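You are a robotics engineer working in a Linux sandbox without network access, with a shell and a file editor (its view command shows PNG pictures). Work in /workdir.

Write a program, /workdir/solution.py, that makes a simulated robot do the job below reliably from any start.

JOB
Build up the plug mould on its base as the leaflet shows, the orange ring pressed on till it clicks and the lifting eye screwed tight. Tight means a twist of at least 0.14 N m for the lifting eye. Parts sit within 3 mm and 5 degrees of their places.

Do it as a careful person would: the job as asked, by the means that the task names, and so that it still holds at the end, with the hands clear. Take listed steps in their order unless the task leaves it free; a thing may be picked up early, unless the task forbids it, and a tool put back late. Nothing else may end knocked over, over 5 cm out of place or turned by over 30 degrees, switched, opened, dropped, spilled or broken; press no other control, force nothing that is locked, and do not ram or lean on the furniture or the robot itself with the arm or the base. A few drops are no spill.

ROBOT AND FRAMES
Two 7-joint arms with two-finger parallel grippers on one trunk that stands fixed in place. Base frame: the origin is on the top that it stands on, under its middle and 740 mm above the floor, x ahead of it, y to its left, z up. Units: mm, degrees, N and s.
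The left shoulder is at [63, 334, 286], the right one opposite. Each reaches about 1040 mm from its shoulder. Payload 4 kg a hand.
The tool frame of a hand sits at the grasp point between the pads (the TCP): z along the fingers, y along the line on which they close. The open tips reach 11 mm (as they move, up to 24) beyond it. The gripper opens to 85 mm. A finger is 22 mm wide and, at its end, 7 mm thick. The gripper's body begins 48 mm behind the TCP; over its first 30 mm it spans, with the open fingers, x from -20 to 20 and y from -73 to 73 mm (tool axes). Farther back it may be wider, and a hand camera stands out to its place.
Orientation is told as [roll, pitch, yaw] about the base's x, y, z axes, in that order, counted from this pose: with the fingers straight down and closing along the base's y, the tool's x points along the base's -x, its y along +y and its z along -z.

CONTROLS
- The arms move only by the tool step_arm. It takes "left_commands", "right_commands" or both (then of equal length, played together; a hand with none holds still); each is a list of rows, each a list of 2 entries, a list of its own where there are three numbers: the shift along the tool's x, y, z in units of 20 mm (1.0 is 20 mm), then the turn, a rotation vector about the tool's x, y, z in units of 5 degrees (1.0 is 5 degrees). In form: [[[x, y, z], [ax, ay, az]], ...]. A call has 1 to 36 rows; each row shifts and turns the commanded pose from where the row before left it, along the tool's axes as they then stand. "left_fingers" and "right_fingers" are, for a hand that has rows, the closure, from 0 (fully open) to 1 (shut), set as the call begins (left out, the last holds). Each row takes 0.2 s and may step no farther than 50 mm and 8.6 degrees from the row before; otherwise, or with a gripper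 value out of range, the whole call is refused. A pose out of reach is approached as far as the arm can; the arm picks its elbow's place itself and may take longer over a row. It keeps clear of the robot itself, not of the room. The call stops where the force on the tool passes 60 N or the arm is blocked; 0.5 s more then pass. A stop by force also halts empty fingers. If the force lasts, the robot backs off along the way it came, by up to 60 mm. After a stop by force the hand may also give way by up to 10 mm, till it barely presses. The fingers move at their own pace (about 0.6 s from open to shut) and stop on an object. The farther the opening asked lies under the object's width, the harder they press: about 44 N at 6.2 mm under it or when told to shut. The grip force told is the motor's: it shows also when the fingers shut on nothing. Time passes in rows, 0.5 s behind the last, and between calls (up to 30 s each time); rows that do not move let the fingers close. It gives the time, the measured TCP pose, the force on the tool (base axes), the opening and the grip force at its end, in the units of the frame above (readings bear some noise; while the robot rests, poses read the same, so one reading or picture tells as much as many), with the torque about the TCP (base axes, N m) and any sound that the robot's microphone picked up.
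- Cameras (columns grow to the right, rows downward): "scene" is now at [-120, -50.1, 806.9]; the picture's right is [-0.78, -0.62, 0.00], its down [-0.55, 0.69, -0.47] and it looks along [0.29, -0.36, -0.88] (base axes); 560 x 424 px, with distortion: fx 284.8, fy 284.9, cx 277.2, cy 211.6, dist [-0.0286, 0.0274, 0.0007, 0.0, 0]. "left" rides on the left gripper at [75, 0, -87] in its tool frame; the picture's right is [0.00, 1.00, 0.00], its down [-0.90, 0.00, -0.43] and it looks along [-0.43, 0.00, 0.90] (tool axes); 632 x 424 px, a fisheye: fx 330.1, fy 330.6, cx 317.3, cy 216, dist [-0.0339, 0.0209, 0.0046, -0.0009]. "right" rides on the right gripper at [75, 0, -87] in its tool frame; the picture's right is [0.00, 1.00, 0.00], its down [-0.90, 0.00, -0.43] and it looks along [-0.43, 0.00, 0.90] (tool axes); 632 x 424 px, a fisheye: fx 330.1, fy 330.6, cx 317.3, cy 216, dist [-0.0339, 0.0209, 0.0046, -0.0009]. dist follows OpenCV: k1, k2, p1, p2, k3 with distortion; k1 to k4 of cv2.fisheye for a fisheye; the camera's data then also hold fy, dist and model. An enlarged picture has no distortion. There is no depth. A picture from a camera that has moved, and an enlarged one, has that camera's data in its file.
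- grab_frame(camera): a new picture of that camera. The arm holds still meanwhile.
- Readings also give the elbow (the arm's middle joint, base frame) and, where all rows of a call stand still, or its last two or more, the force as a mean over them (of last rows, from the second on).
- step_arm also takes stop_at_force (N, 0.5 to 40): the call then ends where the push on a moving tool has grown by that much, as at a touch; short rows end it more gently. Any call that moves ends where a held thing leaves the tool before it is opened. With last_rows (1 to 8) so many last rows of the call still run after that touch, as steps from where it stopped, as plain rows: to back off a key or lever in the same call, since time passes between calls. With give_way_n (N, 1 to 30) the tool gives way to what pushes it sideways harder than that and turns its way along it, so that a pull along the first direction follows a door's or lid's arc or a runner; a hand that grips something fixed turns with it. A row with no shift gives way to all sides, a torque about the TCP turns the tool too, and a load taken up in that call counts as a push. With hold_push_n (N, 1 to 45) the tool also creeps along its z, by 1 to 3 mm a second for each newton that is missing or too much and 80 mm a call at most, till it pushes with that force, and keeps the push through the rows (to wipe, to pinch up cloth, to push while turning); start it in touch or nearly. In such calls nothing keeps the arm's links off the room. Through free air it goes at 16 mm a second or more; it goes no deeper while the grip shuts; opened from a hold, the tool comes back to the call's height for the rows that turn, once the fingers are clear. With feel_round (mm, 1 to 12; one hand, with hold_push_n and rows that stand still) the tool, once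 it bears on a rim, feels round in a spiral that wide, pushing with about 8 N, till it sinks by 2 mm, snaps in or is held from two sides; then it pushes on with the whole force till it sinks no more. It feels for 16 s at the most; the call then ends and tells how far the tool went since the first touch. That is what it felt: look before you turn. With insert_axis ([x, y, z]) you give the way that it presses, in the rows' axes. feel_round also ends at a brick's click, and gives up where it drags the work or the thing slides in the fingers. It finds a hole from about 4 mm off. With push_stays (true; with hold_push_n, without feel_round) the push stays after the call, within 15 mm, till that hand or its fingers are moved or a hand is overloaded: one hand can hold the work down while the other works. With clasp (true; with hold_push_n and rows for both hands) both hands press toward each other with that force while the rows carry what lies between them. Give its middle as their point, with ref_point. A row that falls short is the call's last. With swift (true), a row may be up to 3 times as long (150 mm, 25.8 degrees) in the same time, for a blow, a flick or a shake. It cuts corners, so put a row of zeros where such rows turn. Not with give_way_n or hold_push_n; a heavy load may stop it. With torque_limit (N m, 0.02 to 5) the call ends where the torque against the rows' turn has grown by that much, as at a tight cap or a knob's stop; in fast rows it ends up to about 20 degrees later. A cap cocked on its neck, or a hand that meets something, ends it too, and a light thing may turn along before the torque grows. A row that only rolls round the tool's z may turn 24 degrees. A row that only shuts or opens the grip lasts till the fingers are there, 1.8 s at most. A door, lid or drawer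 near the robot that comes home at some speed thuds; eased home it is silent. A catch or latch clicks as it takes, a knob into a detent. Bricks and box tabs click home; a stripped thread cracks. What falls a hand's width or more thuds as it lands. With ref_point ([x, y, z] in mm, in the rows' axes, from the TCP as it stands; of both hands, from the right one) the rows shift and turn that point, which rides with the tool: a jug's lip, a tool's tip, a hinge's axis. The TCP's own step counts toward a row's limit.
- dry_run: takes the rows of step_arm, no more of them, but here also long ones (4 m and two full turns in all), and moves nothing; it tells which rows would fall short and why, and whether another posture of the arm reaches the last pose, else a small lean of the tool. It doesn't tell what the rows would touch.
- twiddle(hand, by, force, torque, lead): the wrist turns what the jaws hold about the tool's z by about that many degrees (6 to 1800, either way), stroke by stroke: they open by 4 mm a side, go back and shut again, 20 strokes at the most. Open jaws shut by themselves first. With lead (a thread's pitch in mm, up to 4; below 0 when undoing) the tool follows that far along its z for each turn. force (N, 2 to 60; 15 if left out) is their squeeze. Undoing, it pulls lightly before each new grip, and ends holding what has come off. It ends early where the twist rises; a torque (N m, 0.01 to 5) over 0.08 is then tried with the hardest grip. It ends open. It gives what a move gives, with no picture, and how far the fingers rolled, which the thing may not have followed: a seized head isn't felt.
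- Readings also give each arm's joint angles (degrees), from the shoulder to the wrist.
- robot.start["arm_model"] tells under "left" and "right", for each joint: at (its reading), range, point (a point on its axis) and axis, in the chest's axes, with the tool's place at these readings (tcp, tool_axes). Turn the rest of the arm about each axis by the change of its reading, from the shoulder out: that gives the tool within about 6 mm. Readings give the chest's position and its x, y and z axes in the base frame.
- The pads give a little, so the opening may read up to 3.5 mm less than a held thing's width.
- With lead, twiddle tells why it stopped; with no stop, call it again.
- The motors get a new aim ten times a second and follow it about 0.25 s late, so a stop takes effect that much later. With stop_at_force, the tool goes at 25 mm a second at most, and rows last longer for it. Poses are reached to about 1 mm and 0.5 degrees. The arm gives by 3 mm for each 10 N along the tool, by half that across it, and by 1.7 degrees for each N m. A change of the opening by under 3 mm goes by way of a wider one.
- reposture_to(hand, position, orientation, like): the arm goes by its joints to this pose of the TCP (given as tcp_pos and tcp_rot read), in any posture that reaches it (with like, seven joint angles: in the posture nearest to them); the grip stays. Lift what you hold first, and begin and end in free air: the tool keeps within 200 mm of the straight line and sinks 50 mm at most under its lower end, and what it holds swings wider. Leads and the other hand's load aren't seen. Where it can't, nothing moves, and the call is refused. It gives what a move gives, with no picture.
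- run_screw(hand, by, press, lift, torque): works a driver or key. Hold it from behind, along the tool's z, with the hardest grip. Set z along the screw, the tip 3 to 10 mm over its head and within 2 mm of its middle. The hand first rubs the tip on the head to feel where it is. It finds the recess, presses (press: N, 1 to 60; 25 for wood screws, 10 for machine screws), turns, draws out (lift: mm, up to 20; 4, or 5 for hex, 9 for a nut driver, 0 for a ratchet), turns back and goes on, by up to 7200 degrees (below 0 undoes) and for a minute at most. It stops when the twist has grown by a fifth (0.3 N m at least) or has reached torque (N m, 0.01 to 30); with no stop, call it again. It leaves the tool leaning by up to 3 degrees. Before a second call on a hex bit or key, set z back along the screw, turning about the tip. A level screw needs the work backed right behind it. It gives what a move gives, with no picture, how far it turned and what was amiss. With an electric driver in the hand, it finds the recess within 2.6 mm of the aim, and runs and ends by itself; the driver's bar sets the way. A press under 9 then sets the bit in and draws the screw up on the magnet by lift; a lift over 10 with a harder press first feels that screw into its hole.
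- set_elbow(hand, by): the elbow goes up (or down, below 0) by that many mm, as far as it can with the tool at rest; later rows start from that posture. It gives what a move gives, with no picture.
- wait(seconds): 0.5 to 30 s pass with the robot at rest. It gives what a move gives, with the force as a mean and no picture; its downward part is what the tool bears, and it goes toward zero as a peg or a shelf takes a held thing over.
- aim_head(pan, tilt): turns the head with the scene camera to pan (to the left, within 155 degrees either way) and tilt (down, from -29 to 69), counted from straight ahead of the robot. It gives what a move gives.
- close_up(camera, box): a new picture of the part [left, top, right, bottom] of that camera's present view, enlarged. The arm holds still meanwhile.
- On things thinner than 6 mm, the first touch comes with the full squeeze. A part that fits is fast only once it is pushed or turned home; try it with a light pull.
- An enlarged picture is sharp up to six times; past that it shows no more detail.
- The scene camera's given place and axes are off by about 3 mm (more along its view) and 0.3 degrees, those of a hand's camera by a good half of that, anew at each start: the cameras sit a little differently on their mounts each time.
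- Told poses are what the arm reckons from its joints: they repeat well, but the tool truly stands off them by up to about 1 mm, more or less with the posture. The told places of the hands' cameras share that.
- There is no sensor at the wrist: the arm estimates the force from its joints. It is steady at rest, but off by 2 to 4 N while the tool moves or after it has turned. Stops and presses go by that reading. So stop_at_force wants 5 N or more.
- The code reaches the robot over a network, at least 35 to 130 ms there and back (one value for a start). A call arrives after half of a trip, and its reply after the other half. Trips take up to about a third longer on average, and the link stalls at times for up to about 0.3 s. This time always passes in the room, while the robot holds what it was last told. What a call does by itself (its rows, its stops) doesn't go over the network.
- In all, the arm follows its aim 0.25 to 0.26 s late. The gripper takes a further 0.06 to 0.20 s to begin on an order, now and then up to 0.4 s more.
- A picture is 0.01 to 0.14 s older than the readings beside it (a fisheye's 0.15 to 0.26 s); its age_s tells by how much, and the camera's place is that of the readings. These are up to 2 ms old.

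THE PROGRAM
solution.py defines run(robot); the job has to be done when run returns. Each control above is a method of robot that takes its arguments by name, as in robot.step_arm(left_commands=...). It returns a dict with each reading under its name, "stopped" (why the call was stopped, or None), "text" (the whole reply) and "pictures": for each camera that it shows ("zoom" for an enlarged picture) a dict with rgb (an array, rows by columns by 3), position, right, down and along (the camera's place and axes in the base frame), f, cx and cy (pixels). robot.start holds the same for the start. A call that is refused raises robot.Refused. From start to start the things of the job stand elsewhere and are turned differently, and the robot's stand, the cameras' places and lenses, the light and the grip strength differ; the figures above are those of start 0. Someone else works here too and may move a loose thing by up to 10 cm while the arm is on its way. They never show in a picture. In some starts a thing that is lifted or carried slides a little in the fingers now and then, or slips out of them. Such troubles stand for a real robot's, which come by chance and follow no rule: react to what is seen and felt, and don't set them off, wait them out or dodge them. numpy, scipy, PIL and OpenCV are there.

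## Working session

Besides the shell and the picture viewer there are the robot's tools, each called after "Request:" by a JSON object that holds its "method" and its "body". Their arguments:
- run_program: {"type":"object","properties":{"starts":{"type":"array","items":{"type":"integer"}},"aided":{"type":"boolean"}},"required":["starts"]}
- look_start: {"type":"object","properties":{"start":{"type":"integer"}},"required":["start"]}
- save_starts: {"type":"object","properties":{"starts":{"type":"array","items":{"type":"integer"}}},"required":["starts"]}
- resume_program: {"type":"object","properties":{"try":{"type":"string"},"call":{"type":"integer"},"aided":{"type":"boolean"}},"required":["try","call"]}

Start 0 reads:
t: 0.0
left_tcp_pos: [459.6, -3.8, 370.7]
left_tcp_rot: [0.0, 0.0, 0.0]
left_contact_force: [0.0, 0.0, 0.0]
left_torque: [0.0, 0.0, 0.0]
left_finger_gap: 85.3
left_grasp_force: 0.1
left_joint angles: [39.7, 29.6, -0.1, 55.3, 0.0, 95.1, 140.3]
left_elbow: [222.9, 202.1, 652.1]
right_tcp_pos: [424.0, -463.0, 282.5]
right_tcp_rot: [-0.1, -0.2, 0.0]
right_contact_force: [0.0, 0.0, 0.0]
right_torque: [0.0, 0.0, 0.0]
right_finger_gap: 85.3
right_grasp_force: 0.0
right_joint angles: [27.0, 18.5, 63.1, 98.6, -17.3, 73.4, -140.1]
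right_elbow: [188.2, -275.0, 682.7]
chest position: [-0.1, -0.0, 285.7]
chest axes: [[1.0, 0.0, 0.0], [0.0, 1.0, 0.0], [0.0, 0.0, 1.0]]
head pan, tilt: [-51.4, 62.2]
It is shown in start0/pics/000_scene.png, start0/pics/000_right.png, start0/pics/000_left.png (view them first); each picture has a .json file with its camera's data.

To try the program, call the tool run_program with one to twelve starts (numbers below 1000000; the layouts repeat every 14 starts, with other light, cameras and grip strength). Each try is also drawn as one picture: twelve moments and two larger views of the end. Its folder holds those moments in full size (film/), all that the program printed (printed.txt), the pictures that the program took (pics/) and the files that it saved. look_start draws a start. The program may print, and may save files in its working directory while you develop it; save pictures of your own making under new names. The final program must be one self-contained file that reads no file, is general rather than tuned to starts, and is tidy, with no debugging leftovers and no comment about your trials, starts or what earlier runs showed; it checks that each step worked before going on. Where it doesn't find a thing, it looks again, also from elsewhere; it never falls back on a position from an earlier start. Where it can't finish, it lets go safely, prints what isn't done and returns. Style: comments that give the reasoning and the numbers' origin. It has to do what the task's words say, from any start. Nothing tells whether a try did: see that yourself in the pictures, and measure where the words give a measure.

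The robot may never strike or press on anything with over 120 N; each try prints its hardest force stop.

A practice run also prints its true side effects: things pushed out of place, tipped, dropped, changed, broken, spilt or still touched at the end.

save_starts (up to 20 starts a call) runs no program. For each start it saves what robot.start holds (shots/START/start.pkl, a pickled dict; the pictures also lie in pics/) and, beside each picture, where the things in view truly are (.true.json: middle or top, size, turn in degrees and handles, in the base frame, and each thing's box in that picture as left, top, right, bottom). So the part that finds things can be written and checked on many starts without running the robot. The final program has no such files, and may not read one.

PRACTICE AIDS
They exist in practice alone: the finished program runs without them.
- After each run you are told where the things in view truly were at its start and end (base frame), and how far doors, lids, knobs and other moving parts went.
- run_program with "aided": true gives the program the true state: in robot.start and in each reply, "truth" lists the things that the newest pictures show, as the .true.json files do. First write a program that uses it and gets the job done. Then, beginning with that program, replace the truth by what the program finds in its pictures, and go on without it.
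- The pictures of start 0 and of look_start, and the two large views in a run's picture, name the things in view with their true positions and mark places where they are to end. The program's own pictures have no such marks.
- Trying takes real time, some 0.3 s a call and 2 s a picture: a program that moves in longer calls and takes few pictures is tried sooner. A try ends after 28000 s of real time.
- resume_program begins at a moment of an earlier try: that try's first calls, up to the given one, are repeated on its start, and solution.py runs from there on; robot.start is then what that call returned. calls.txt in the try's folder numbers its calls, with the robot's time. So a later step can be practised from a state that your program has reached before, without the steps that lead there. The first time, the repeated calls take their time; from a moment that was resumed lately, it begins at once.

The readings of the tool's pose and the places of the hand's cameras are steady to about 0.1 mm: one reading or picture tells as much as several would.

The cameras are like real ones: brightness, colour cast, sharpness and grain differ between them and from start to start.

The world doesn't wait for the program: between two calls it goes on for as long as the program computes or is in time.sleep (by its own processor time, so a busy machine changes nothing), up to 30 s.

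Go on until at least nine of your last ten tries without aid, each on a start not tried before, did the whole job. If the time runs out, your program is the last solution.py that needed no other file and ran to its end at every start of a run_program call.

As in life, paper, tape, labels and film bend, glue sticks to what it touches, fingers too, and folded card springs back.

```bash
cd /workdir; ls -laR . | head -50; for f in start0/pics/*.json; do echo $f; cat $f; echo; done; nproc; free -g; python3 -c "import cv2, scipy, numpy; print(cv2.__version__, scipy.__version__, numpy.__version__)"; pip list 2>/dev/null
```

```text
.:
total 16
drwxr-xr-x  4 agent agent 4096 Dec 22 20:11 .
drwxr-xr-x 22 root  root  4096 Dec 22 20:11 ..
drwxr-xr-x  2 agent agent 4096 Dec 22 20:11 pics
drwxr-xr-x  3 agent agent 4096 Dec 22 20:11 start0

./pics:
total 8
drwxr-xr-x 2 agent agent 4096 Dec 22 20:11 .
drwxr-xr-x 4 agent agent 4096 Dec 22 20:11 ..

./start0:
total 12
drwxr-xr-x 3 agent agent 4096 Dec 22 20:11 .
drwxr-xr-x 4 agent agent 4096 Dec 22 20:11 ..
drwxr-xr-x 2 agent agent 4096 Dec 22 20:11 pics

./start0/pics:
total 968
drwxr-xr-x 2 agent agent   4096 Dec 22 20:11 .
drwxr-xr-x 3 agent agent   4096 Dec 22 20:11 ..
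-rw-r--r-- 1 agent agent    270 Jan  1  1970 000_left.json
-rw-r--r-- 1 agent agent 319075 Jan  1  1970 000_left.png
-rw-r--r-- 1 agent agent    272 Jan  1  1970 000_right.json
-rw-r--r-- 1 agent agent 332644 Jan  1  1970 000_right.png
-rw-r--r-- 1 agent agent    272 Jan  1  1970 000_scene.json
-rw-r--r-- 1 agent agent 312744 Jan  1  1970 000_scene.png
start0/pics/000_left.json
{"position": [385.0, -5.0, 457.4], "right": [-0.0001, 1.0, -0.0018], "down": [0.9035, 0.0009, 0.4286], "along": [0.4286, -0.0015, -0.9035], "f": 330.1, "cx": 317.3, "cy": 216.0, "fy": 330.6, "dist": [-0.0339, 0.0209, 0.0046, -0.0009], "model": "fisheye", "age_s": 0.175}
start0/pics/000_right.json
{"position": [348.5, -462.5, 369.3], "right": [-0.0015, 1.0, -0.0023], "down": [0.9022, 0.0023, 0.4312], "along": [0.4312, -0.0014, -0.9022], "f": 330.1, "cx": 317.3, "cy": 216.0, "fy": 330.6, "dist": [-0.0339, 0.0209, 0.0046, -0.0009], "model": "fisheye", "age_s": 0.168}
start0/pics/000_scene.json
{"position": [-120.0, -50.1, 806.9], "right": [-0.7819, -0.6235, 0.0], "down": [-0.5515, 0.6916, -0.4665], "along": [0.2908, -0.3647, -0.8845], "f": 284.8, "cx": 277.2, "cy": 211.6, "fy": 284.9, "dist": [-0.0286, 0.0274, 0.0007, 0.0, 0], "model": "radial", "age_s": 0.044}
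2
               total        used        free      shared  buff/cache   available
Mem:               3           0           3           0           0           3
Swap:              0           0           0
4.12.0 1.16.1 2.3.5
```

View /workdir/start0/pics/000_scene.png

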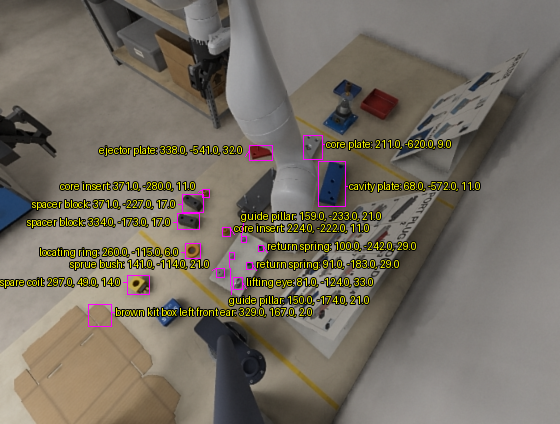

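View /workdir/start0/pics/000_right.png

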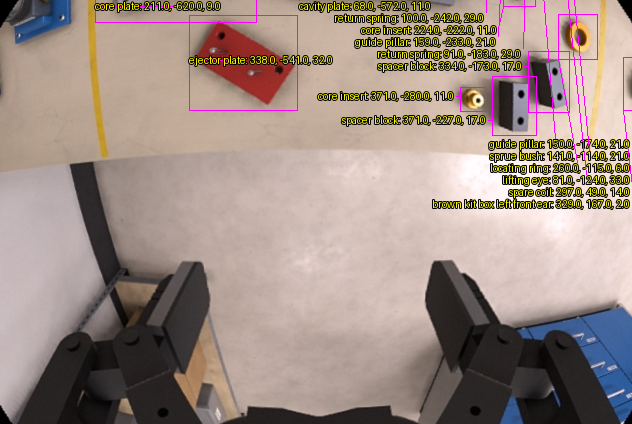

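View /workdir/start0/pics/000_left.png

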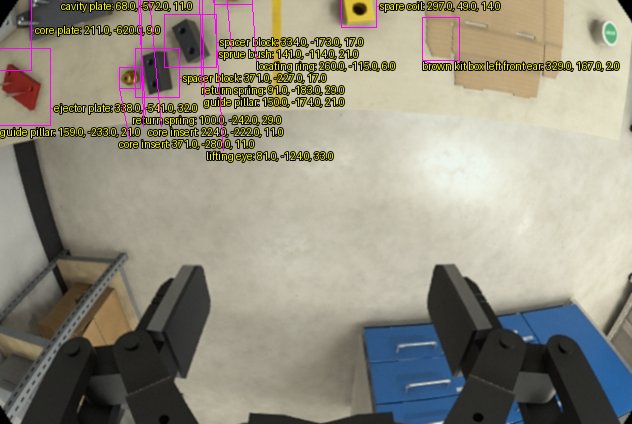

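Request:
{"method": "save_starts", "body": {"starts": [0,1,2,3,4,5,6,7,8,9,10,11,12,13]}}

```text
shots/0: start.pkl, pics/000_scene.true.json, pics/000_right.true.json, pics/000_left.true.json
shots/1: start.pkl, pics/000_scene.true.json, pics/000_right.true.json, pics/000_left.true.json
shots/2: start.pkl, pics/000_scene.true.json, pics/000_right.true.json, pics/000_left.true.json
shots/3: start.pkl, pics/000_scene.true.json, pics/000_right.true.json, pics/000_left.true.json
shots/4: start.pkl, pics/000_scene.true.json, pics/000_right.true.json, pics/000_left.true.json
shots/5: start.pkl, pics/000_scene.true.json, pics/000_right.true.json, pics/000_left.true.json
shots/6: start.pkl, pics/000_scene.true.json, pics/000_right.true.json, pics/000_left.true.json
shots/7: start.pkl, pics/000_scene.true.json, pics/000_right.true.json, pics/000_left.true.json
shots/8: start.pkl, pics/000_scene.true.json, pics/000_right.true.json, pics/000_left.true.json
shots/9: start.pkl, pics/000_scene.true.json, pics/000_right.true.json, pics/000_left.true.json
shots/10: start.pkl, pics/000_scene.true.json, pics/000_right.true.json, pics/000_left.true.json
shots/11: start.pkl, pics/000_scene.true.json, pics/000_right.true.json, pics/000_left.true.json
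shots/12: start.pkl, pics/000_scene.true.json, pics/000_right.true.json, pics/000_left.true.json
shots/13: start.pkl, pics/000_scene.true.json, pics/000_right.true.json, pics/000_left.true.json
```

Request:
{"method": "look_start", "body": {"start": 1}}

```text
t: 0.0
left_tcp_pos: [454.9, -67.3, 370.4]
left_tcp_rot: [0.0, -0.1, -0.1]
left_contact_force: [0.0, 0.0, 0.0]
left_torque: [0.0, 0.0, 0.0]
left_finger_gap: 85.2
left_grasp_force: 0.0
left_joint angles: [45.2, 36.5, 0.3, 43.2, -0.1, 100.2, 135.1]
left_elbow: [239.9, 156.0, 624.0]
right_tcp_pos: [389.9, -569.1, 356.8]
right_tcp_rot: [0.1, 0.0, 0.0]
right_contact_force: [0.0, 0.0, 0.0]
right_torque: [0.0, 0.0, 0.0]
right_finger_gap: 85.2
right_grasp_force: 0.1
right_joint angles: [-19.3, 13.1, 22.1, 83.0, -5.0, 84.8, -138.7]
right_elbow: [150.0, -367.8, 695.1]
chest position: [-0.1, 0.0, 286.0]
chest axes: [[1.0, 0.0, 0.0], [0.0, 1.0, 0.0], [0.0, 0.0, 1.0]]
head pan, tilt: [-40.6, 54.3]
pictures: runs/002_start1/pics/000_scene.png, runs/002_start1/pics/000_right.png, runs/002_start1/pics/000_left.png
```

```bash
cd /workdir; cat shots/0/pics/000_scene.true.json; echo; ls -R shots/0 runs; python3 -c "
import pickle
d=pickle.load(open('shots/0/start.pkl','rb'))
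for k,v in d.items():
    if k!='pictures': print(k, v)
    else:
        for c,p in v.items(): print(c,{a:(b if a!='rgb' else b.shape) for a,b in p.items()})
"
```

```text
{"time_s": 0.0, "things": [{"name": "ejector plate", "centre": [338.0, -541.0, 32.0], "size": [100.0, 52.0, 63.0], "yaw": 55.0, "tilt": 0, "foot_top_z": [0.0, 63.0], "box": [249, 145, 272, 160]}, {"name": "core plate", "centre": [211.0, -620.0, 9.0], "size": [156.0, 58.0, 18.0], "yaw": 102.0, "tilt": 0, "foot_top_z": [0.0, 18.0], "box": [303, 135, 322, 159]}, {"name": "cavity plate", "centre": [68.0, -572.0, 11.0], "size": [156.0, 58.0, 22.0], "yaw": 111.0, "tilt": 0, "foot_top_z": [0.0, 22.0], "box": [318, 161, 345, 206]}, {"name": "return spring", "centre": [100.0, -242.0, 29.0], "size": [15.0, 15.0, 22.0], "yaw": 99.0, "tilt": 0, "foot_top_z": [18.0, 40.0], "box": [258, 245, 263, 251]}, {"name": "spacer block", "centre": [371.0, -227.0, 17.0], "size": [24.0, 58.0, 34.0], "yaw": 97.0, "tilt": 0, "foot_top_z": [0.0, 34.0], "box": [182, 194, 203, 212]}, {"name": "core insert", "centre": [224.0, -222.0, 11.0], "size": [24.0, 24.0, 22.0], "yaw": 118.0, "tilt": 0, "foot_top_z": [0.0, 22.0], "box": [222, 227, 230, 236]}, {"name": "guide pillar", "centre": [159.0, -233.0, 21.0], "size": [12.0, 12.0, 34.0], "yaw": 99.0, "tilt": 0, "foot_top_z": [4.0, 38.0], "box": [241, 236, 246, 242]}, {"name": "return spring", "centre": [91.0, -183.0, 29.0], "size": [15.0, 15.0, 22.0], "yaw": 99.0, "tilt": 0, "foot_top_z": [18.0, 40.0], "box": [246, 262, 252, 269]}, {"name": "spacer block", "centre": [334.0, -173.0, 17.0], "size": [24.0, 58.0, 34.0], "yaw": 113.0, "tilt": 0, "foot_top_z": [0.0, 34.0], "box": [177, 213, 199, 229]}, {"name": "core insert", "centre": [371.0, -280.0, 11.0], "size": [24.0, 24.0, 22.0], "yaw":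 109.0, "tilt": 0, "foot_top_z": [0.0, 22.0], "box": [202, 189, 209, 197]}, {"name": "guide pillar", "centre": [150.0, -174.0, 21.0], "size": [12.0, 12.0, 34.0], "yaw": 99.0, "tilt": 0, "foot_top_z": [4.0, 38.0], "box": [229, 252, 234, 259]}, {"name": "sprue bush", "centre": [141.0, -114.0, 21.0], "size": [22.0, 22.0, 34.0], "yaw": 99.0, "tilt": 0, "foot_top_z": [4.0, 38.0], "box": [216, 268, 224, 277]}, {"name": "locating ring", "centre": [260.0, -115.0, 6.0], "size": [42.0, 42.0, 11.0], "yaw": -97.0, "tilt": 0, "foot_top_z": [0.0, 11.0], "box": [185, 243, 200, 258]}, {"name": "lifting eye", "centre": [81.0, -124.0, 33.0], "size": [35.0, 19.0, 51.0], "yaw": 99.0, "tilt": 0, "foot_top_z": [7.0, 58.0], "box": [233, 277, 242, 289]}, {"name": "spare coil", "centre": [297.0, 49.0, 14.0], "size": [36.0, 44.0, 28.0], "yaw": 98.0, "tilt": 0, "foot_top_z": [0.0, 28.0], "box": [127, 275, 149, 294]}, {"name": "brown kit box left front ear", "centre": [329.0, 167.0, 2.0], "handles": [[349.0, 176.0, 2.0]], "moves": "turns", "axis": [0.0, -1.0, 0.0], "pivot": [301.0, 166.0, 2.0], "now": -0.0, "shut_open": [90.0, 0.0], "box": [88, 304, 111, 326]}]}
runs:
002_start1

runs/002_start1:
pics

runs/002_start1/pics:
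000_left.json
000_left.png
000_right.json
000_right.png
000_scene.json
000_scene.png

shots/0:
pics
start.pkl

shots/0/pics:
000_left.json
000_left.png
000_left.true.json
000_right.json
000_right.png
000_right.true.json
000_scene.json
000_scene.png
000_scene.true.json
stopped None
text t: 0.0
left_tcp_pos: [459.6, -3.8, 370.7]
left_tcp_rot: [0.0, 0.0, 0.0]
left_contact_force: [0.0, 0.0, 0.0]
left_torque: [0.0, 0.0, 0.0]
left_finger_gap: 85.3
left_grasp_force: 0.1
left_joint angles: [39.7, 29.6, -0.1, 55.3, 0.0, 95.1, 140.3]
left_elbow: [222.9, 202.1, 652.1]
right_tcp_pos: [424.0, -463.0, 282.5]
right_tcp_rot: [-0.1, -0.2, 0.0]
right_contact_force: [0.0, 0.0, 0.0]
right_torque: [0.0, 0.0, 0.0]
right_finger_gap: 85.3
right_grasp_force: 0.0
right_joint angles: [27.0, 18.5, 63.1, 98.6, -17.3, 73.4, -140.1]
right_elbow: [188.2, -275.0, 682.7]
chest position: [-0.1, -0.0, 285.7]
chest axes: [[1.0, 0.0, 0.0], [0.0, 1.0, 0.0], [0.0, 0.0, 1.0]]
head pan, tilt: [-51.4, 62.2]
t 0.0
left_tcp_pos [459.6, -3.8, 370.7]
left_tcp_rot [0.0, 0.0, 0.0]
left_contact_force [0.0, 0.0, 0.0]
left_torque [0.0, 0.0, 0.0]
left_finger_gap 85.3
left_grasp_force 0.1
left_joint angles [39.7, 29.6, -0.1, 55.3, 0.0, 95.1, 140.3]
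left_elbow [222.9, 202.1, 652.1]
right_tcp_pos [424.0, -463.0, 282.5]
right_tcp_rot [-0.1, -0.2, 0.0]
right_contact_force [0.0, 0.0, 0.0]
right_torque [0.0, 0.0, 0.0]
right_finger_gap 85.3
right_grasp_force 0.0
right_joint angles [27.0, 18.5, 63.1, 98.6, -17.3, 73.4, -140.1]
right_elbow [188.2, -275.0, 682.7]
chest position [-0.1, -0.0, 285.7]
chest axes [[1.0, 0.0, 0.0], [0.0, 1.0, 0.0], [0.0, 0.0, 1.0]]
head pan, tilt [-51.4, 62.2]
scene {'position': array([-120. ,  -50.1,  806.9]), 'right': array([-0.7819, -0.6235,  0.    ]), 'down': array([-0.5515,  0.6916, -0.4665]), 'along': array([ 0.2908, -0.3647, -0.8845]), 'f': 284.8, 'cx': 277.2, 'cy': 211.6, 'fy': 284.9, 'dist': array([-0.0286,  0.0274,  0.0007,  0.    ,  0.    ]), 'model': 'radial', 'age_s': 0.044, 'rgb': (424, 560, 3)}
right {'position': array([ 348.5, -462.5,  369.3]), 'right': array([-0.0015,  1.    , -0.0023]), 'down': array([0.9022, 0.0023, 0.4312]), 'along': array([ 0.4312, -0.0014, -0.9022]), 'f': 330.1, 'cx': 317.3, 'cy': 216.0, 'fy': 330.6, 'dist': array([-0.0339,  0.0209,  0.0046, -0.0009]), 'model': 'fisheye', 'age_s': 0.168, 'rgb': (424, 632, 3)}
left {'position': array([385. ,  -5. , 457.4]), 'right': array([-1.0e-04,  1.0e+00, -1.8e-03]), 'down': array([9.035e-01, 9.000e-04, 4.286e-01]), 'along': array([ 0.4286, -0.0015, -0.9035]), 'f': 330.1, 'cx': 317.3, 'cy': 216.0, 'fy': 330.6, 'dist': array([-0.0339,  0.0209,  0.0046, -0.0009]), 'model': 'fisheye', 'age_s': 0.175, 'rgb': (424, 632, 3)}
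arm_model {'left': {'at': [39.66, 29.55, -0.12, 55.28, 0.05, 95.14, 140.28], 'range': [[-175.0, 175.0], [-126.0, 126.0], [-175.0, 175.0], [2.0, 145.0], [-175.0, 175.0], [-117.0, 117.0], [-175.0, 175.0]], 'point': [[60.0, 330.0, -128.3], [63.4, 334.1, 0.0], [147.4, 272.8, 183.0], [223.2, 201.7, 366.1], [378.7, 64.0, 384.8], [459.7, -3.6, 394.4], [459.6, -3.8, 226.9]], 'axis': [[0.0, 0.0, -1.0], [0.6382, 0.7698, 0.0], [0.3797, -0.3148, 0.8699], [0.6397, 0.7686, -0.0011], [0.7656, -0.637, 0.0901], [0.6396, 0.7687, -0.0003], [0.0002, -0.0005, -1.0]], 'slides': [False, False, False, False, False, False, False], 'tcp': [459.6, -3.9, 84.9], 'tool_axes': [[-1.0, 0.0009, -0.0002], [0.0009, 1.0, -0.0005], [0.0002, -0.0005, -1.0]]}, 'right': {'at': [26.99, 18.52, 63.08, 98.56, -17.25, 73.36, -140.13], 'range': [[-175.0, 175.0], [-126.0, 126.0], [-175.0, 175.0], [2.0, 145.0], [-175.0, 175.0], [-117.0, 117.0], [-175.0, 175.0]], 'point': [[60.0, -330.0, -128.3], [62.4, -334.8, 0.0], [124.9, -310.1, 199.5], [187.9, -274.8, 397.2], [344.9, -397.8, 336.3], [423.0, -462.8, 306.3], [423.7, -462.8, 138.8]], 'axis': [[0.0, 0.0, 1.0], [-0.4538, 0.8911, 0.0], [-0.2831, -0.1442, -0.9482], [0.5478, 0.7872, -0.2833], [-0.7363, 0.6144, 0.2834], [0.641, 0.7676, 0.0012], [-0.0032, 0.0011, 1.0]], 'slides': [False, False, False, False, False, False, False], 'tcp': [424.1, -463.0, -3.2], 'tool_axes': [[-1.0, -0.0002, -0.0032], [-0.0002, 1.0, -0.0011], [0.0032, -0.0011, -1.0]]}}
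```

View /workdir/runs/002_start1/pics/000_scene.png

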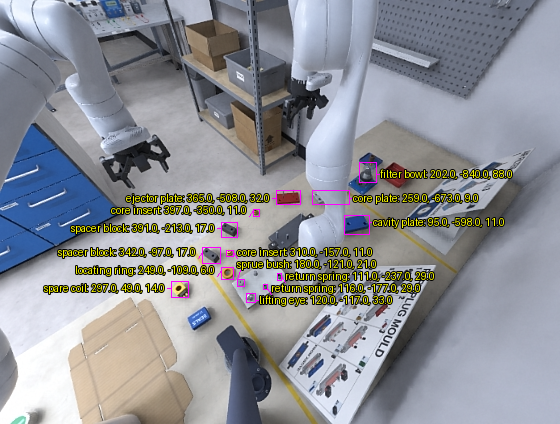

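```bash
cd /workdir; cat > tab.py <<'E'
import json,glob,pickle,collections
for s in range(14):
    d=pickle.load(open(f'shots/{s}/start.pkl','rb'))
    print('==',s,d['left_tcp_pos'],d['right_tcp_pos'],d['head pan, tilt'],d['pictures']['scene']['position'],d['pictures']['scene']['f'],d['right_joint angles'])
    seen={}
    for f in glob.glob(f'shots/{s}/pics/*.true.json'):
        for t in json.load(open(f))['things']:
            seen[(t['name'],tuple(t['centre']))]=t
    for k in sorted(seen):
        t=seen[k]
        if 'box ' in t['name']: continue
        print('   ',t['name'],t['centre'],t.get('size'),t.get('yaw'),t.get('tilt'),t.get('foot_top_z'))
E
python3 tab.py
```

```text
== 0 [459.6, -3.8, 370.7] [424.0, -463.0, 282.5] [-51.4, 62.2] [-120.   -50.1  806.9] 284.8 [27.0, 18.5, 63.1, 98.6, -17.3, 73.4, -140.1]
    cavity plate [68.0, -572.0, 11.0] [156.0, 58.0, 22.0] 111.0 0 [0.0, 22.0]
    core insert [224.0, -222.0, 11.0] [24.0, 24.0, 22.0] 118.0 0 [0.0, 22.0]
    core insert [371.0, -280.0, 11.0] [24.0, 24.0, 22.0] 109.0 0 [0.0, 22.0]
    core plate [211.0, -620.0, 9.0] [156.0, 58.0, 18.0] 102.0 0 [0.0, 18.0]
    ejector plate [338.0, -541.0, 32.0] [100.0, 52.0, 63.0] 55.0 0 [0.0, 63.0]
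    guide pillar [150.0, -174.0, 21.0] [12.0, 12.0, 34.0] 99.0 0 [4.0, 38.0]
    guide pillar [159.0, -233.0, 21.0] [12.0, 12.0, 34.0] 99.0 0 [4.0, 38.0]
    lifting eye [81.0, -124.0, 33.0] [35.0, 19.0, 51.0] 99.0 0 [7.0, 58.0]
    locating ring [260.0, -115.0, 6.0] [42.0, 42.0, 11.0] -97.0 0 [0.0, 11.0]
    return spring [91.0, -183.0, 29.0] [15.0, 15.0, 22.0] 99.0 0 [18.0, 40.0]
    return spring [100.0, -242.0, 29.0] [15.0, 15.0, 22.0] 99.0 0 [18.0, 40.0]
    spacer block [334.0, -173.0, 17.0] [24.0, 58.0, 34.0] 113.0 0 [0.0, 34.0]
    spacer block [371.0, -227.0, 17.0] [24.0, 58.0, 34.0] 97.0 0 [0.0, 34.0]
    spare coil [297.0, 49.0, 14.0] [36.0, 44.0, 28.0] 98.0 0 [0.0, 28.0]
    sprue bush [141.0, -114.0, 21.0] [22.0, 22.0, 34.0] 99.0 0 [4.0, 38.0]
== 1 [454.9, -67.3, 370.4] [389.9, -569.1, 356.8] [-40.6, 54.3] [-104.7  -47.4  816.3] 229.9 [-19.3, 13.1, 22.1, 83.0, -5.0, 84.8, -138.7]
    cavity plate [95.0, -598.0, 11.0] [156.0, 58.0, 22.0] 63.0 0 [0.0, 22.0]
    core insert [310.0, -157.0, 11.0] [24.0, 24.0, 22.0] 56.0 0 [0.0, 22.0]
    core insert [397.0, -350.0, 11.0] [24.0, 24.0, 22.0] 81.0 0 [0.0, 22.0]
    core plate [259.0, -673.0, 9.0] [156.0, 58.0, 18.0] 75.0 0 [0.0, 18.0]
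    ejector plate [365.0, -508.0, 32.0] [100.0, 52.0, 63.0] 55.0 0 [0.0, 63.0]
    filter bowl [202.0, -840.0, 88.0] [55.0, 55.0, 88.0] 90.0 0 [44.0, 132.0]
    guide pillar [171.0, -241.0, 21.0] [12.0, 12.0, 34.0] 86.0 0 [4.0, 38.0]
    guide pillar [175.0, -181.0, 21.0] [12.0, 12.0, 34.0] 86.0 0 [4.0, 38.0]
    lifting eye [120.0, -117.0, 33.0] [35.0, 19.0, 51.0] 86.0 0 [7.0, 58.0]
    locating ring [249.0, -109.0, 6.0] [42.0, 42.0, 11.0] -95.0 0 [0.0, 11.0]
    return spring [111.0, -237.0, 29.0] [15.0, 15.0, 22.0] 86.0 0 [18.0, 40.0]
    return spring [116.0, -177.0, 29.0] [15.0, 15.0, 22.0] 86.0 0 [18.0, 40.0]
    spacer block [342.0, -97.0, 17.0] [24.0, 58.0, 34.0] 106.0 0 [0.0, 34.0]
    spacer block [391.0, -213.0, 17.0] [24.0, 58.0, 34.0] 110.0 0 [0.0, 34.0]
    spare coil [297.0, 49.0, 14.0] [36.0, 44.0, 28.0] 98.0 0 [0.0, 28.0]
    sprue bush [180.0, -121.0, 21.0] [22.0, 22.0, 34.0] 86.0 0 [4.0, 38.0]
== 2 [453.4, -77.7, 350.5] [389.8, -467.8, 328.7] [-39.9, 54.7] [-104.4  -46.5  815.8] 223.3 [15.9, 7.6, 44.9, 96.3, -5.5, 78.4, -150.1]
    cavity plate [41.0, -503.0, 11.0] [156.0, 58.0, 22.0] 69.0 0 [0.0, 22.0]
    core insert [302.0, -268.0, 11.0] [24.0, 24.0, 22.0] 80.0 0 [0.0, 22.0]
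    core insert [373.0, -244.0, 11.0] [24.0, 24.0, 22.0] 107.0 0 [0.0, 22.0]
    core plate [184.0, -656.0, 9.0] [156.0, 58.0, 18.0] 108.0 0 [0.0, 18.0]
    ejector plate [370.0, -539.0, 32.0] [100.0, 52.0, 63.0] 83.0 0 [0.0, 63.0]
    guide pillar [125.0, -223.0, 21.0] [12.0, 12.0, 34.0] 63.0 0 [4.0, 38.0]
    guide pillar [152.0, -169.0, 21.0] [12.0, 12.0, 34.0] 63.0 0 [4.0, 38.0]
    lifting eye [125.0, -89.0, 33.0] [35.0, 19.0, 51.0] 63.0 0 [7.0, 58.0]
    locating ring [320.0, -68.0, 6.0] [42.0, 42.0, 11.0] -112.0 0 [0.0, 11.0]
    return spring [71.0, -196.0, 29.0] [15.0, 15.0, 22.0] 63.0 0 [18.0, 40.0]
    return spring [98.0, -142.0, 29.0] [15.0, 15.0, 22.0] 63.0 0 [18.0, 40.0]
    spacer block [319.0, -333.0, 17.0] [24.0, 58.0, 34.0] 75.0 0 [0.0, 34.0]
    spacer block [361.0, -157.0, 17.0] [24.0, 58.0, 34.0] 79.0 0 [0.0, 34.0]
    spare coil [297.0, 49.0, 14.0] [36.0, 44.0, 28.0] 98.0 0 [0.0, 28.0]
    sprue bush [179.0, -116.0, 21.0] [22.0, 22.0, 34.0] 63.0 0 [4.0, 38.0]
== 3 [458.7, -32.3, 370.8] [409.9, -638.2, 351.1] [-33.1, 66.2] [-110.5  -32.2  802.4] 250.5 [-29.8, 21.4, 18.1, 72.5, -6.4, 87.1, -132.8]
    baffle nut [252.0, -790.0, 87.0] [32.0, 32.0, 18.0] 90.0 0 [78.0, 96.0]
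    cavity plate [136.0, -568.0, 11.0] [156.0, 58.0, 22.0] 124.0 0 [0.0, 22.0]
    core insert [300.0, -172.0, 11.0] [24.0, 24.0, 22.0] 90.0 0 [0.0, 22.0]
    core insert [323.0, -106.0, 11.0] [24.0, 24.0, 22.0] 86.0 0 [0.0, 22.0]
    core plate [320.0, -594.0, 9.0] [156.0, 58.0, 18.0] 97.0 0 [0.0, 18.0]
    ejector plate [421.0, -574.0, 32.0] [100.0, 52.0, 63.0] 101.0 0 [0.0, 63.0]
    filter bowl [252.0, -790.0, 88.0] [55.0, 55.0, 88.0] 90.0 0 [44.0, 132.0]
    guide pillar [208.0, -140.0, 21.0] [12.0, 12.0, 34.0] 115.0 0 [4.0, 38.0]
    guide pillar [233.0, -194.0, 21.0] [12.0, 12.0, 34.0] 115.0 0 [4.0, 38.0]
    lifting eye [129.0, -110.0, 33.0] [35.0, 19.0, 51.0] 115.0 0 [7.0, 58.0]
    locating ring [429.0, -115.0, 6.0] [42.0, 42.0, 11.0] -66.0 0 [0.0, 11.0]
    return spring [154.0, -165.0, 29.0] [15.0, 15.0, 22.0] 115.0 0 [18.0, 40.0]
    return spring [179.0, -219.0, 29.0] [15.0, 15.0, 22.0] 115.0 0 [18.0, 40.0]
    spacer block [369.0, -255.0, 17.0] [24.0, 58.0, 34.0] 100.0 0 [0.0, 34.0]
    spacer block [373.0, -196.0, 17.0] [24.0, 58.0, 34.0] 76.0 0 [0.0, 34.0]
    sprue bush [183.0, -85.0, 21.0] [22.0, 22.0, 34.0] 115.0 0 [4.0, 38.0]
== 4 [537.4, -79.5, 285.2] [456.8, -514.4, 307.5] [-41.4, 61.0] [-110.8  -43.3  808.2] 235.5 [2.8, 20.3, 40.1, 85.6, -13.1, 78.8, -141.9]
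    cavity plate [51.0, -572.0, 11.0] [156.0, 58.0, 22.0] 79.0 0 [0.0, 22.0]
    core insert [239.0, -195.0, 11.0] [24.0, 24.0, 22.0] 81.0 0 [0.0, 22.0]
    core insert [323.0, -305.0, 11.0] [24.0, 24.0, 22.0] 79.0 0 [0.0, 22.0]
    core plate [235.0, -644.0, 9.0] [156.0, 58.0, 18.0] 92.0 0 [0.0, 18.0]
    ejector plate [345.0, -599.0, 32.0] [100.0, 52.0, 63.0] 95.0 0 [0.0, 63.0]
    guide pillar [170.0, -166.0, 21.0] [12.0, 12.0, 34.0] 97.0 0 [4.0, 38.0]
    guide pillar [177.0, -226.0, 21.0] [12.0, 12.0, 34.0] 97.0 0 [4.0, 38.0]
    lifting eye [104.0, -114.0, 33.0] [35.0, 19.0, 51.0] 97.0 0 [7.0, 58.0]
    locating ring [328.0, -119.0, 6.0] [42.0, 42.0, 11.0] -69.0 0 [0.0, 11.0]
    return spring [110.0, -173.0, 29.0] [15.0, 15.0, 22.0] 97.0 0 [18.0, 40.0]
    return spring [117.0, -233.0, 29.0] [15.0, 15.0, 22.0] 97.0 0 [18.0, 40.0]
    spacer block [324.0, -183.0, 17.0] [24.0, 58.0, 34.0] 90.0 0 [0.0, 34.0]
    spacer block [390.0, -293.0, 17.0] [24.0, 58.0, 34.0] 61.0 0 [0.0, 34.0]
    spare coil [297.0, 49.0, 14.0] [36.0, 44.0, 28.0] 98.0 0 [0.0, 28.0]
    sprue bush [163.0, -107.0, 21.0] [22.0, 22.0, 34.0] 97.0 0 [4.0, 38.0]
== 5 [459.4, -17.2, 370.7] [400.0, -471.8, 342.0] [-25.1, 64.3] [-104.3  -26.1  804.6] 268.4 [18.0, 9.3, 48.9, 92.7, -7.2, 81.2, -148.3]
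    cavity plate [175.0, -468.0, 11.0] [156.0, 58.0, 22.0] 128.0 0 [0.0, 22.0]
    core insert [253.0, -133.0, 11.0] [24.0, 24.0, 22.0] 74.0 0 [0.0, 22.0]
    core insert [366.0, -150.0, 11.0] [24.0, 24.0, 22.0] 61.0 0 [0.0, 22.0]
    core plate [306.0, -634.0, 9.0] [156.0, 58.0, 18.0] 90.0 0 [0.0, 18.0]
    ejector plate [377.0, -485.0, 32.0] [100.0, 52.0, 63.0] 100.0 0 [0.0, 63.0]
    filter bowl [252.0, -790.0, 88.0] [55.0, 55.0, 88.0] 90.0 0 [44.0, 132.0]
    guide pillar [141.0, -143.0, 21.0] [12.0, 12.0, 34.0] 99.0 0 [4.0, 38.0]
    guide pillar [150.0, -202.0, 21.0] [12.0, 12.0, 34.0] 99.0 0 [4.0, 38.0]
    lifting eye [72.0, -93.0, 33.0] [35.0, 19.0, 51.0] 99.0 0 [7.0, 58.0]
    locating ring [440.0, -130.0, 6.0] [42.0, 42.0, 11.0] -57.0 0 [0.0, 11.0]
    return spring [82.0, -153.0, 29.0] [15.0, 15.0, 22.0] 99.0 0 [18.0, 40.0]
    return spring [91.0, -212.0, 29.0] [15.0, 15.0, 22.0] 99.0 0 [18.0, 40.0]
    spacer block [333.0, -233.0, 17.0] [24.0, 58.0, 34.0] 76.0 0 [0.0, 34.0]
    spacer block [396.0, -62.0, 17.0] [24.0, 58.0, 34.0] 83.0 0 [0.0, 34.0]
    spare coil [347.0, 99.0, 14.0] [36.0, 44.0, 28.0] 98.0 0 [0.0, 28.0]
    sprue bush [131.0, -84.0, 21.0] [22.0, 22.0, 34.0] 99.0 0 [4.0, 38.0]
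== 6 [451.8, -86.2, 263.9] [399.7, -441.2, 368.0] [-31.1, 58.9] [-101.8  -35.2  810.7] 274.3 [41.1, 10.1, 71.7, 90.6, -9.6, 86.1, -149.0]
    cavity plate [570.0, -631.0, 11.0] [156.0, 58.0, 22.0] 153.0 0 [0.0, 22.0]
    core insert [354.0, -184.0, 11.0] [24.0, 24.0, 22.0] 144.0 0 [0.0, 22.0]
    core insert [356.0, -260.0, 11.0] [24.0, 24.0, 22.0] 131.0 0 [0.0, 22.0]
    core plate [695.0, -543.0, 9.0] [156.0, 58.0, 18.0] 108.0 0 [0.0, 18.0]
    ejector plate [742.0, -332.0, 32.0] [100.0, 52.0, 63.0] 132.0 0 [0.0, 63.0]
    guide pillar [331.0, -355.0, 21.0] [12.0, 12.0, 34.0] 124.0 0 [4.0, 38.0]
    guide pillar [365.0, -405.0, 21.0] [12.0, 12.0, 34.0] 124.0 0 [4.0, 38.0]
    leaflet [225.0, -590.0, 133.0] [420.0, 193.0, 265.0] 137.0 0 [0.0, 265.0]
    lifting eye [248.0, -340.0, 33.0] [35.0, 19.0, 51.0] 124.0 0 [7.0, 58.0]
    locating ring [287.0, -69.0, 6.0] [42.0, 42.0, 11.0] -31.0 0 [0.0, 11.0]
    return spring [282.0, -389.0, 29.0] [15.0, 15.0, 22.0] 124.0 0 [18.0, 40.0]
    return spring [316.0, -439.0, 29.0] [15.0, 15.0, 22.0] 124.0 0 [18.0, 40.0]
    spacer block [439.0, -104.0, 17.0] [24.0, 58.0, 34.0] 134.0 0 [0.0, 34.0]
    spacer block [489.0, -213.0, 17.0] [24.0, 58.0, 34.0] 111.0 0 [0.0, 34.0]
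    spare coil [246.0, 33.0, 14.0] [36.0, 44.0, 28.0] 143.0 0 [0.0, 28.0]
    sprue bush [298.0, -306.0, 21.0] [22.0, 22.0, 34.0] 124.0 0 [4.0, 38.0]
== 7 [453.5, -76.1, 370.4] [416.9, -518.0, 328.0] [-39.0, 59.6] [-107.8  -42.2  809.9] 214.7 [7.5, 15.4, 46.9, 89.0, -11.3, 80.4, -139.8]
    cavity plate [70.0, -586.0, 11.0] [156.0, 58.0, 22.0] 77.0 0 [0.0, 22.0]
    core insert [171.0, -211.0, 11.0] [24.0, 24.0, 22.0] 112.0 0 [0.0, 22.0]
    core insert [183.0, -260.0, 11.0] [24.0, 24.0, 22.0] 69.0 0 [0.0, 22.0]
    core plate [242.0, -641.0, 9.0] [156.0, 58.0, 18.0] 122.0 0 [0.0, 18.0]
    ejector plate [384.0, -618.0, 32.0] [100.0, 52.0, 63.0] 104.0 0 [0.0, 63.0]
    guide pillar [84.0, -246.0, 21.0] [12.0, 12.0, 34.0] 89.0 0 [4.0, 38.0]
    guide pillar [85.0, -186.0, 21.0] [12.0, 12.0, 34.0] 89.0 0 [4.0, 38.0]
    lifting eye [26.0, -125.0, 33.0] [35.0, 19.0, 51.0] 89.0 0 [7.0, 58.0]
    locating ring [297.0, -109.0, 6.0] [42.0, 42.0, 11.0] -80.0 0 [0.0, 11.0]
    return spring [24.0, -245.0, 29.0] [15.0, 15.0, 22.0] 89.0 0 [18.0, 40.0]
    return spring [25.0, -185.0, 29.0] [15.0, 15.0, 22.0] 89.0 0 [18.0, 40.0]
    spacer block [365.0, -199.0, 17.0] [24.0, 58.0, 34.0] 55.0 0 [0.0, 34.0]
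    spacer block [386.0, -342.0, 17.0] [24.0, 58.0, 34.0] 111.0 0 [0.0, 34.0]
    spare coil [297.0, 49.0, 14.0] [36.0, 44.0, 28.0] 98.0 0 [0.0, 28.0]
    sprue bush [86.0, -126.0, 21.0] [22.0, 22.0, 34.0] 89.0 0 [4.0, 38.0]
== 8 [454.9, -68.9, 370.7] [355.0, -515.9, 368.8] [-33.0, 58.5] [-102.7  -37.3  811.1] 293.4 [-12.9, 4.5, 21.6, 90.7, -1.7, 85.1, -145.2]
    baffle nut [202.0, -740.0, 87.0] [32.0, 32.0, 18.0] 90.0 0 [78.0, 96.0]
    cavity plate [117.0, -478.0, 11.0] [156.0, 58.0, 22.0] 75.0 0 [0.0, 22.0]
    core insert [285.0, -132.0, 11.0] [24.0, 24.0, 22.0] 88.0 0 [0.0, 22.0]
    core insert [289.0, -80.0, 11.0] [24.0, 24.0, 22.0] 54.0 0 [0.0, 22.0]
    core plate [249.0, -573.0, 9.0] [156.0, 58.0, 18.0] 110.0 0 [0.0, 18.0]
    ejector plate [357.0, -478.0, 32.0] [100.0, 52.0, 63.0] 95.0 0 [0.0, 63.0]
    filter bowl [202.0, -740.0, 88.0] [55.0, 55.0, 88.0] 90.0 0 [44.0, 132.0]
    guide pillar [136.0, -233.0, 21.0] [12.0, 12.0, 34.0] 80.0 0 [4.0, 38.0]
    guide pillar [146.0, -174.0, 21.0] [12.0, 12.0, 34.0] 80.0 0 [4.0, 38.0]
    lifting eye [98.0, -105.0, 33.0] [35.0, 19.0, 51.0] 80.0 0 [7.0, 58.0]
    locating ring [162.0, -24.0, 6.0] [42.0, 42.0, 11.0] -86.0 0 [0.0, 11.0]
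    return spring [77.0, -223.0, 29.0] [15.0, 15.0, 22.0] 80.0 0 [18.0, 40.0]
    return spring [87.0, -164.0, 29.0] [15.0, 15.0, 22.0] 80.0 0 [18.0, 40.0]
    spacer block [353.0, -33.0, 17.0] [24.0, 58.0, 34.0] 109.0 0 [0.0, 34.0]
    spacer block [355.0, -235.0, 17.0] [24.0, 58.0, 34.0] 107.0 0 [0.0, 34.0]
    sprue bush [157.0, -115.0, 21.0] [22.0, 22.0, 34.0] 80.0 0 [4.0, 38.0]
== 9 [453.9, -69.1, 370.4] [436.7, -450.0, 305.8] [-19.6, 51.5] [-88.8 -25.4 819.9] 253.7 [29.5, 19.1, 64.6, 93.9, -17.6, 78.1, -142.4]
    cavity plate [563.0, -575.0, 11.0] [156.0, 58.0, 22.0] 128.0 0 [0.0, 22.0]
    core insert [349.0, -168.0, 11.0] [24.0, 24.0, 22.0] 100.0 0 [0.0, 22.0]
    core insert [422.0, -178.0, 11.0] [24.0, 24.0, 22.0] 126.0 0 [0.0, 22.0]
    core plate [657.0, -507.0, 9.0] [156.0, 58.0, 18.0] 128.0 0 [0.0, 18.0]
    ejector plate [726.0, -422.0, 32.0] [100.0, 52.0, 63.0] 143.0 0 [0.0, 63.0]
    guide pillar [347.0, -330.0, 21.0] [12.0, 12.0, 34.0] 149.0 0 [4.0, 38.0]
    guide pillar [399.0, -360.0, 21.0] [12.0, 12.0, 34.0] 149.0 0 [4.0, 38.0]
    leaflet [254.0, -609.0, 133.0] [420.0, 193.0, 265.0] 137.0 0 [0.0, 265.0]
    lifting eye [265.0, -351.0, 33.0] [35.0, 19.0, 51.0] 149.0 0 [7.0, 58.0]
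    locating ring [397.0, -20.0, 6.0] [42.0, 42.0, 11.0] -27.0 0 [0.0, 11.0]
    pin holder [332.0, -356.0, 14.0] [170.0, 104.0, 28.0] 149.0 0 [0.0, 28.0]
    return spring [317.0, -381.0, 29.0] [15.0, 15.0, 22.0] 149.0 0 [18.0, 40.0]
    return spring [368.0, -412.0, 29.0] [15.0, 15.0, 22.0] 149.0 0 [18.0, 40.0]
    spacer block [475.0, -120.0, 17.0] [24.0, 58.0, 34.0] 140.0 0 [0.0, 34.0]
    spacer block [547.0, -137.0, 17.0] [24.0, 58.0, 34.0] 173.0 0 [0.0, 34.0]
    sprue bush [296.0, -299.0, 21.0] [22.0, 22.0, 34.0] 149.0 0 [4.0, 38.0]
== 10 [455.1, -66.4, 370.2] [411.4, -629.5, 297.8] [-37.0, 57.2] [-104.3  -42.   812.7] 241.0 [-32.9, 21.7, 11.4, 81.3, -4.2, 77.5, -135.6]
    baffle nut [252.0, -690.0, 87.0] [32.0, 32.0, 18.0] 90.0 0 [78.0, 96.0]
    cavity plate [182.0, -373.0, 11.0] [156.0, 58.0, 22.0] 95.0 0 [0.0, 22.0]
    core insert [299.0, -71.0, 11.0] [24.0, 24.0, 22.0] 80.0 0 [0.0, 22.0]
    core insert [419.0, -120.0, 11.0] [24.0, 24.0, 22.0] 74.0 0 [0.0, 22.0]
    core plate [332.0, -485.0, 9.0] [156.0, 58.0, 18.0] 91.0 0 [0.0, 18.0]
    ejector plate [418.0, -489.0, 32.0] [100.0, 52.0, 63.0] 90.0 0 [0.0, 63.0]
    filter bowl [252.0, -690.0, 88.0] [55.0, 55.0, 88.0] 90.0 0 [44.0, 132.0]
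    guide pillar [173.0, -64.0, 21.0] [12.0, 12.0, 34.0] 114.0 0 [4.0, 38.0]
    guide pillar [197.0, -119.0, 21.0] [12.0, 12.0, 34.0] 114.0 0 [4.0, 38.0]
    lifting eye [94.0, -33.0, 33.0] [35.0, 19.0, 51.0] 114.0 0 [7.0, 58.0]
    locating ring [391.0, 75.0, 6.0] [42.0, 42.0, 11.0] -88.0 0 [0.0, 11.0]
    return spring [118.0, -88.0, 29.0] [15.0, 15.0, 22.0] 114.0 0 [18.0, 40.0]
    return spring [142.0, -143.0, 29.0] [15.0, 15.0, 22.0] 114.0 0 [18.0, 40.0]
    spacer block [371.0, -176.0, 17.0] [24.0, 58.0, 34.0] 117.0 0 [0.0, 34.0]
    spacer block [406.0, -9.0, 17.0] [24.0, 58.0, 34.0] 60.0 0 [0.0, 34.0]
    sprue bush [149.0, -9.0, 21.0] [22.0, 22.0, 34.0] 114.0 0 [4.0, 38.0]
== 11 [453.5, -76.0, 370.7] [424.2, -601.3, 338.3] [-42.7, 60.1] [-111.1  -45.1  809.3] 220.7 [-18.4, 20.4, 27.5, 77.4, -9.2, 84.3, -134.6]
    cavity plate [28.0, -579.0, 11.0] [156.0, 58.0, 22.0] 101.0 0 [0.0, 22.0]
    core insert [183.0, -235.0, 11.0] [24.0, 24.0, 22.0] 66.0 0 [0.0, 22.0]
    core insert [331.0, -345.0, 11.0] [24.0, 24.0, 22.0] 54.0 0 [0.0, 22.0]
    core plate [278.0, -614.0, 9.0] [156.0, 58.0, 18.0] 91.0 0 [0.0, 18.0]
    ejector plate [381.0, -613.0, 32.0] [100.0, 52.0, 63.0] 80.0 0 [0.0, 63.0]
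    filter bowl [202.0, -840.0, 88.0] [55.0, 55.0, 88.0] 90.0 0 [44.0, 132.0]
    guide pillar [125.0, -242.0, 21.0] [12.0, 12.0, 34.0] 90.0 0 [4.0, 38.0]
    guide pillar [125.0, -182.0, 21.0] [12.0, 12.0, 34.0] 90.0 0 [4.0, 38.0]
    lifting eye [65.0, -122.0, 33.0] [35.0, 19.0, 51.0] 90.0 0 [7.0, 58.0]
    locating ring [203.0, -52.0, 6.0] [42.0, 42.0, 11.0] -130.0 0 [0.0, 11.0]
    return spring [65.0, -242.0, 29.0] [15.0, 15.0, 22.0] 90.0 0 [18.0, 40.0]
    return spring [65.0, -182.0, 29.0] [15.0, 15.0, 22.0] 90.0 0 [18.0, 40.0]
    spacer block [350.0, -281.0, 17.0] [24.0, 58.0, 34.0] 56.0 0 [0.0, 34.0]
    spacer block [367.0, -178.0, 17.0] [24.0, 58.0, 34.0] 73.0 0 [0.0, 34.0]
    spare coil [297.0, 49.0, 14.0] [36.0, 44.0, 28.0] 98.0 0 [0.0, 28.0]
    sprue bush [125.0, -122.0, 21.0] [22.0, 22.0, 34.0] 90.0 0 [4.0, 38.0]
== 12 [542.7, -23.8, 279.8] [426.1, -460.2, 368.5] [-31.3, 55.3] [-98.7 -37.3 815. ] 285.6 [28.1, 15.1, 63.7, 85.3, -13.5, 87.9, -144.7]
    cavity plate [77.0, -521.0, 11.0] [156.0, 58.0, 22.0] 91.0 0 [0.0, 22.0]
    core insert [260.0, -168.0, 11.0] [24.0, 24.0, 22.0] 95.0 0 [0.0, 22.0]
    core insert [293.0, -232.0, 11.0] [24.0, 24.0, 22.0] 95.0 0 [0.0, 22.0]
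    core plate [244.0, -630.0, 9.0] [156.0, 58.0, 18.0] 84.0 0 [0.0, 18.0]
    ejector plate [368.0, -673.0, 32.0] [100.0, 52.0, 63.0] 108.0 0 [0.0, 63.0]
    guide pillar [191.0, -194.0, 21.0] [12.0, 12.0, 34.0] 89.0 0 [4.0, 38.0]
    guide pillar [192.0, -134.0, 21.0] [12.0, 12.0, 34.0] 89.0 0 [4.0, 38.0]
    lifting eye [133.0, -73.0, 33.0] [35.0, 19.0, 51.0] 89.0 0 [7.0, 58.0]
    locating ring [348.0, -89.0, 6.0] [42.0, 42.0, 11.0] -116.0 0 [0.0, 11.0]
    return spring [131.0, -193.0, 29.0] [15.0, 15.0, 22.0] 89.0 0 [18.0, 40.0]
    return spring [132.0, -133.0, 29.0] [15.0, 15.0, 22.0] 89.0 0 [18.0, 40.0]
    spacer block [359.0, -177.0, 17.0] [24.0, 58.0, 34.0] 59.0 0 [0.0, 34.0]
    spacer block [386.0, -324.0, 17.0] [24.0, 58.0, 34.0] 65.0 0 [0.0, 34.0]
    spare coil [297.0, 49.0, 14.0] [36.0, 44.0, 28.0] 98.0 0 [0.0, 28.0]
    sprue bush [193.0, -74.0, 21.0] [22.0, 22.0, 34.0] 89.0 0 [4.0, 38.0]
== 13 [458.4, -32.0, 370.5] [498.4, -572.6, 277.7] [-33.4, 62.9] [-107.2  -34.9  806.1] 247.6 [-7.7, 29.9, 36.1, 76.6, -17.4, 79.0, -136.6]
    baffle nut [202.0, -740.0, 87.0] [32.0, 32.0, 18.0] 90.0 0 [78.0, 96.0]
    cavity plate [51.0, -530.0, 11.0] [156.0, 58.0, 22.0] 54.0 0 [0.0, 22.0]
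    core insert [212.0, -48.0, 11.0] [24.0, 24.0, 22.0] 100.0 0 [0.0, 22.0]
    core insert [225.0, -122.0, 11.0] [24.0, 24.0, 22.0] 70.0 0 [0.0, 22.0]
    core plate [191.0, -547.0, 9.0] [156.0, 58.0, 18.0] 78.0 0 [0.0, 18.0]
    ejector plate [319.0, -565.0, 32.0] [100.0, 52.0, 63.0] 91.0 0 [0.0, 63.0]
    filter bowl [202.0, -740.0, 88.0] [55.0, 55.0, 88.0] 90.0 0 [44.0, 132.0]
    guide pillar [129.0, -213.0, 21.0] [12.0, 12.0, 34.0] 83.0 0 [4.0, 38.0]
    guide pillar [136.0, -153.0, 21.0] [12.0, 12.0, 34.0] 83.0 0 [4.0, 38.0]
    lifting eye [83.0, -87.0, 33.0] [35.0, 19.0, 51.0] 83.0 0 [7.0, 58.0]
    locating ring [129.0, 22.0, 6.0] [42.0, 42.0, 11.0] -109.0 0 [0.0, 11.0]
    return spring [69.0, -206.0, 29.0] [15.0, 15.0, 22.0] 83.0 0 [18.0, 40.0]
    return spring [76.0, -146.0, 29.0] [15.0, 15.0, 22.0] 83.0 0 [18.0, 40.0]
    spacer block [330.0, -150.0, 17.0] [24.0, 58.0, 34.0] 66.0 0 [0.0, 34.0]
    spacer block [350.0, -8.0, 17.0] [24.0, 58.0, 34.0] 75.0 0 [0.0, 34.0]
    sprue bush [143.0, -94.0, 21.0] [22.0, 22.0, 34.0] 83.0 0 [4.0, 38.0]
```

```bash
cd /workdir; python3 -c "
from PIL import Image
W=Image.new('RGB',(560*3,424*3))
for i in range(9):
    W.paste(Image.open(f'shots/{i}/pics/000_scene.png'),(560*(i%3),424*(i//3)))
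W.save('pics/m1.png')
"
```

```text
(no output)
```

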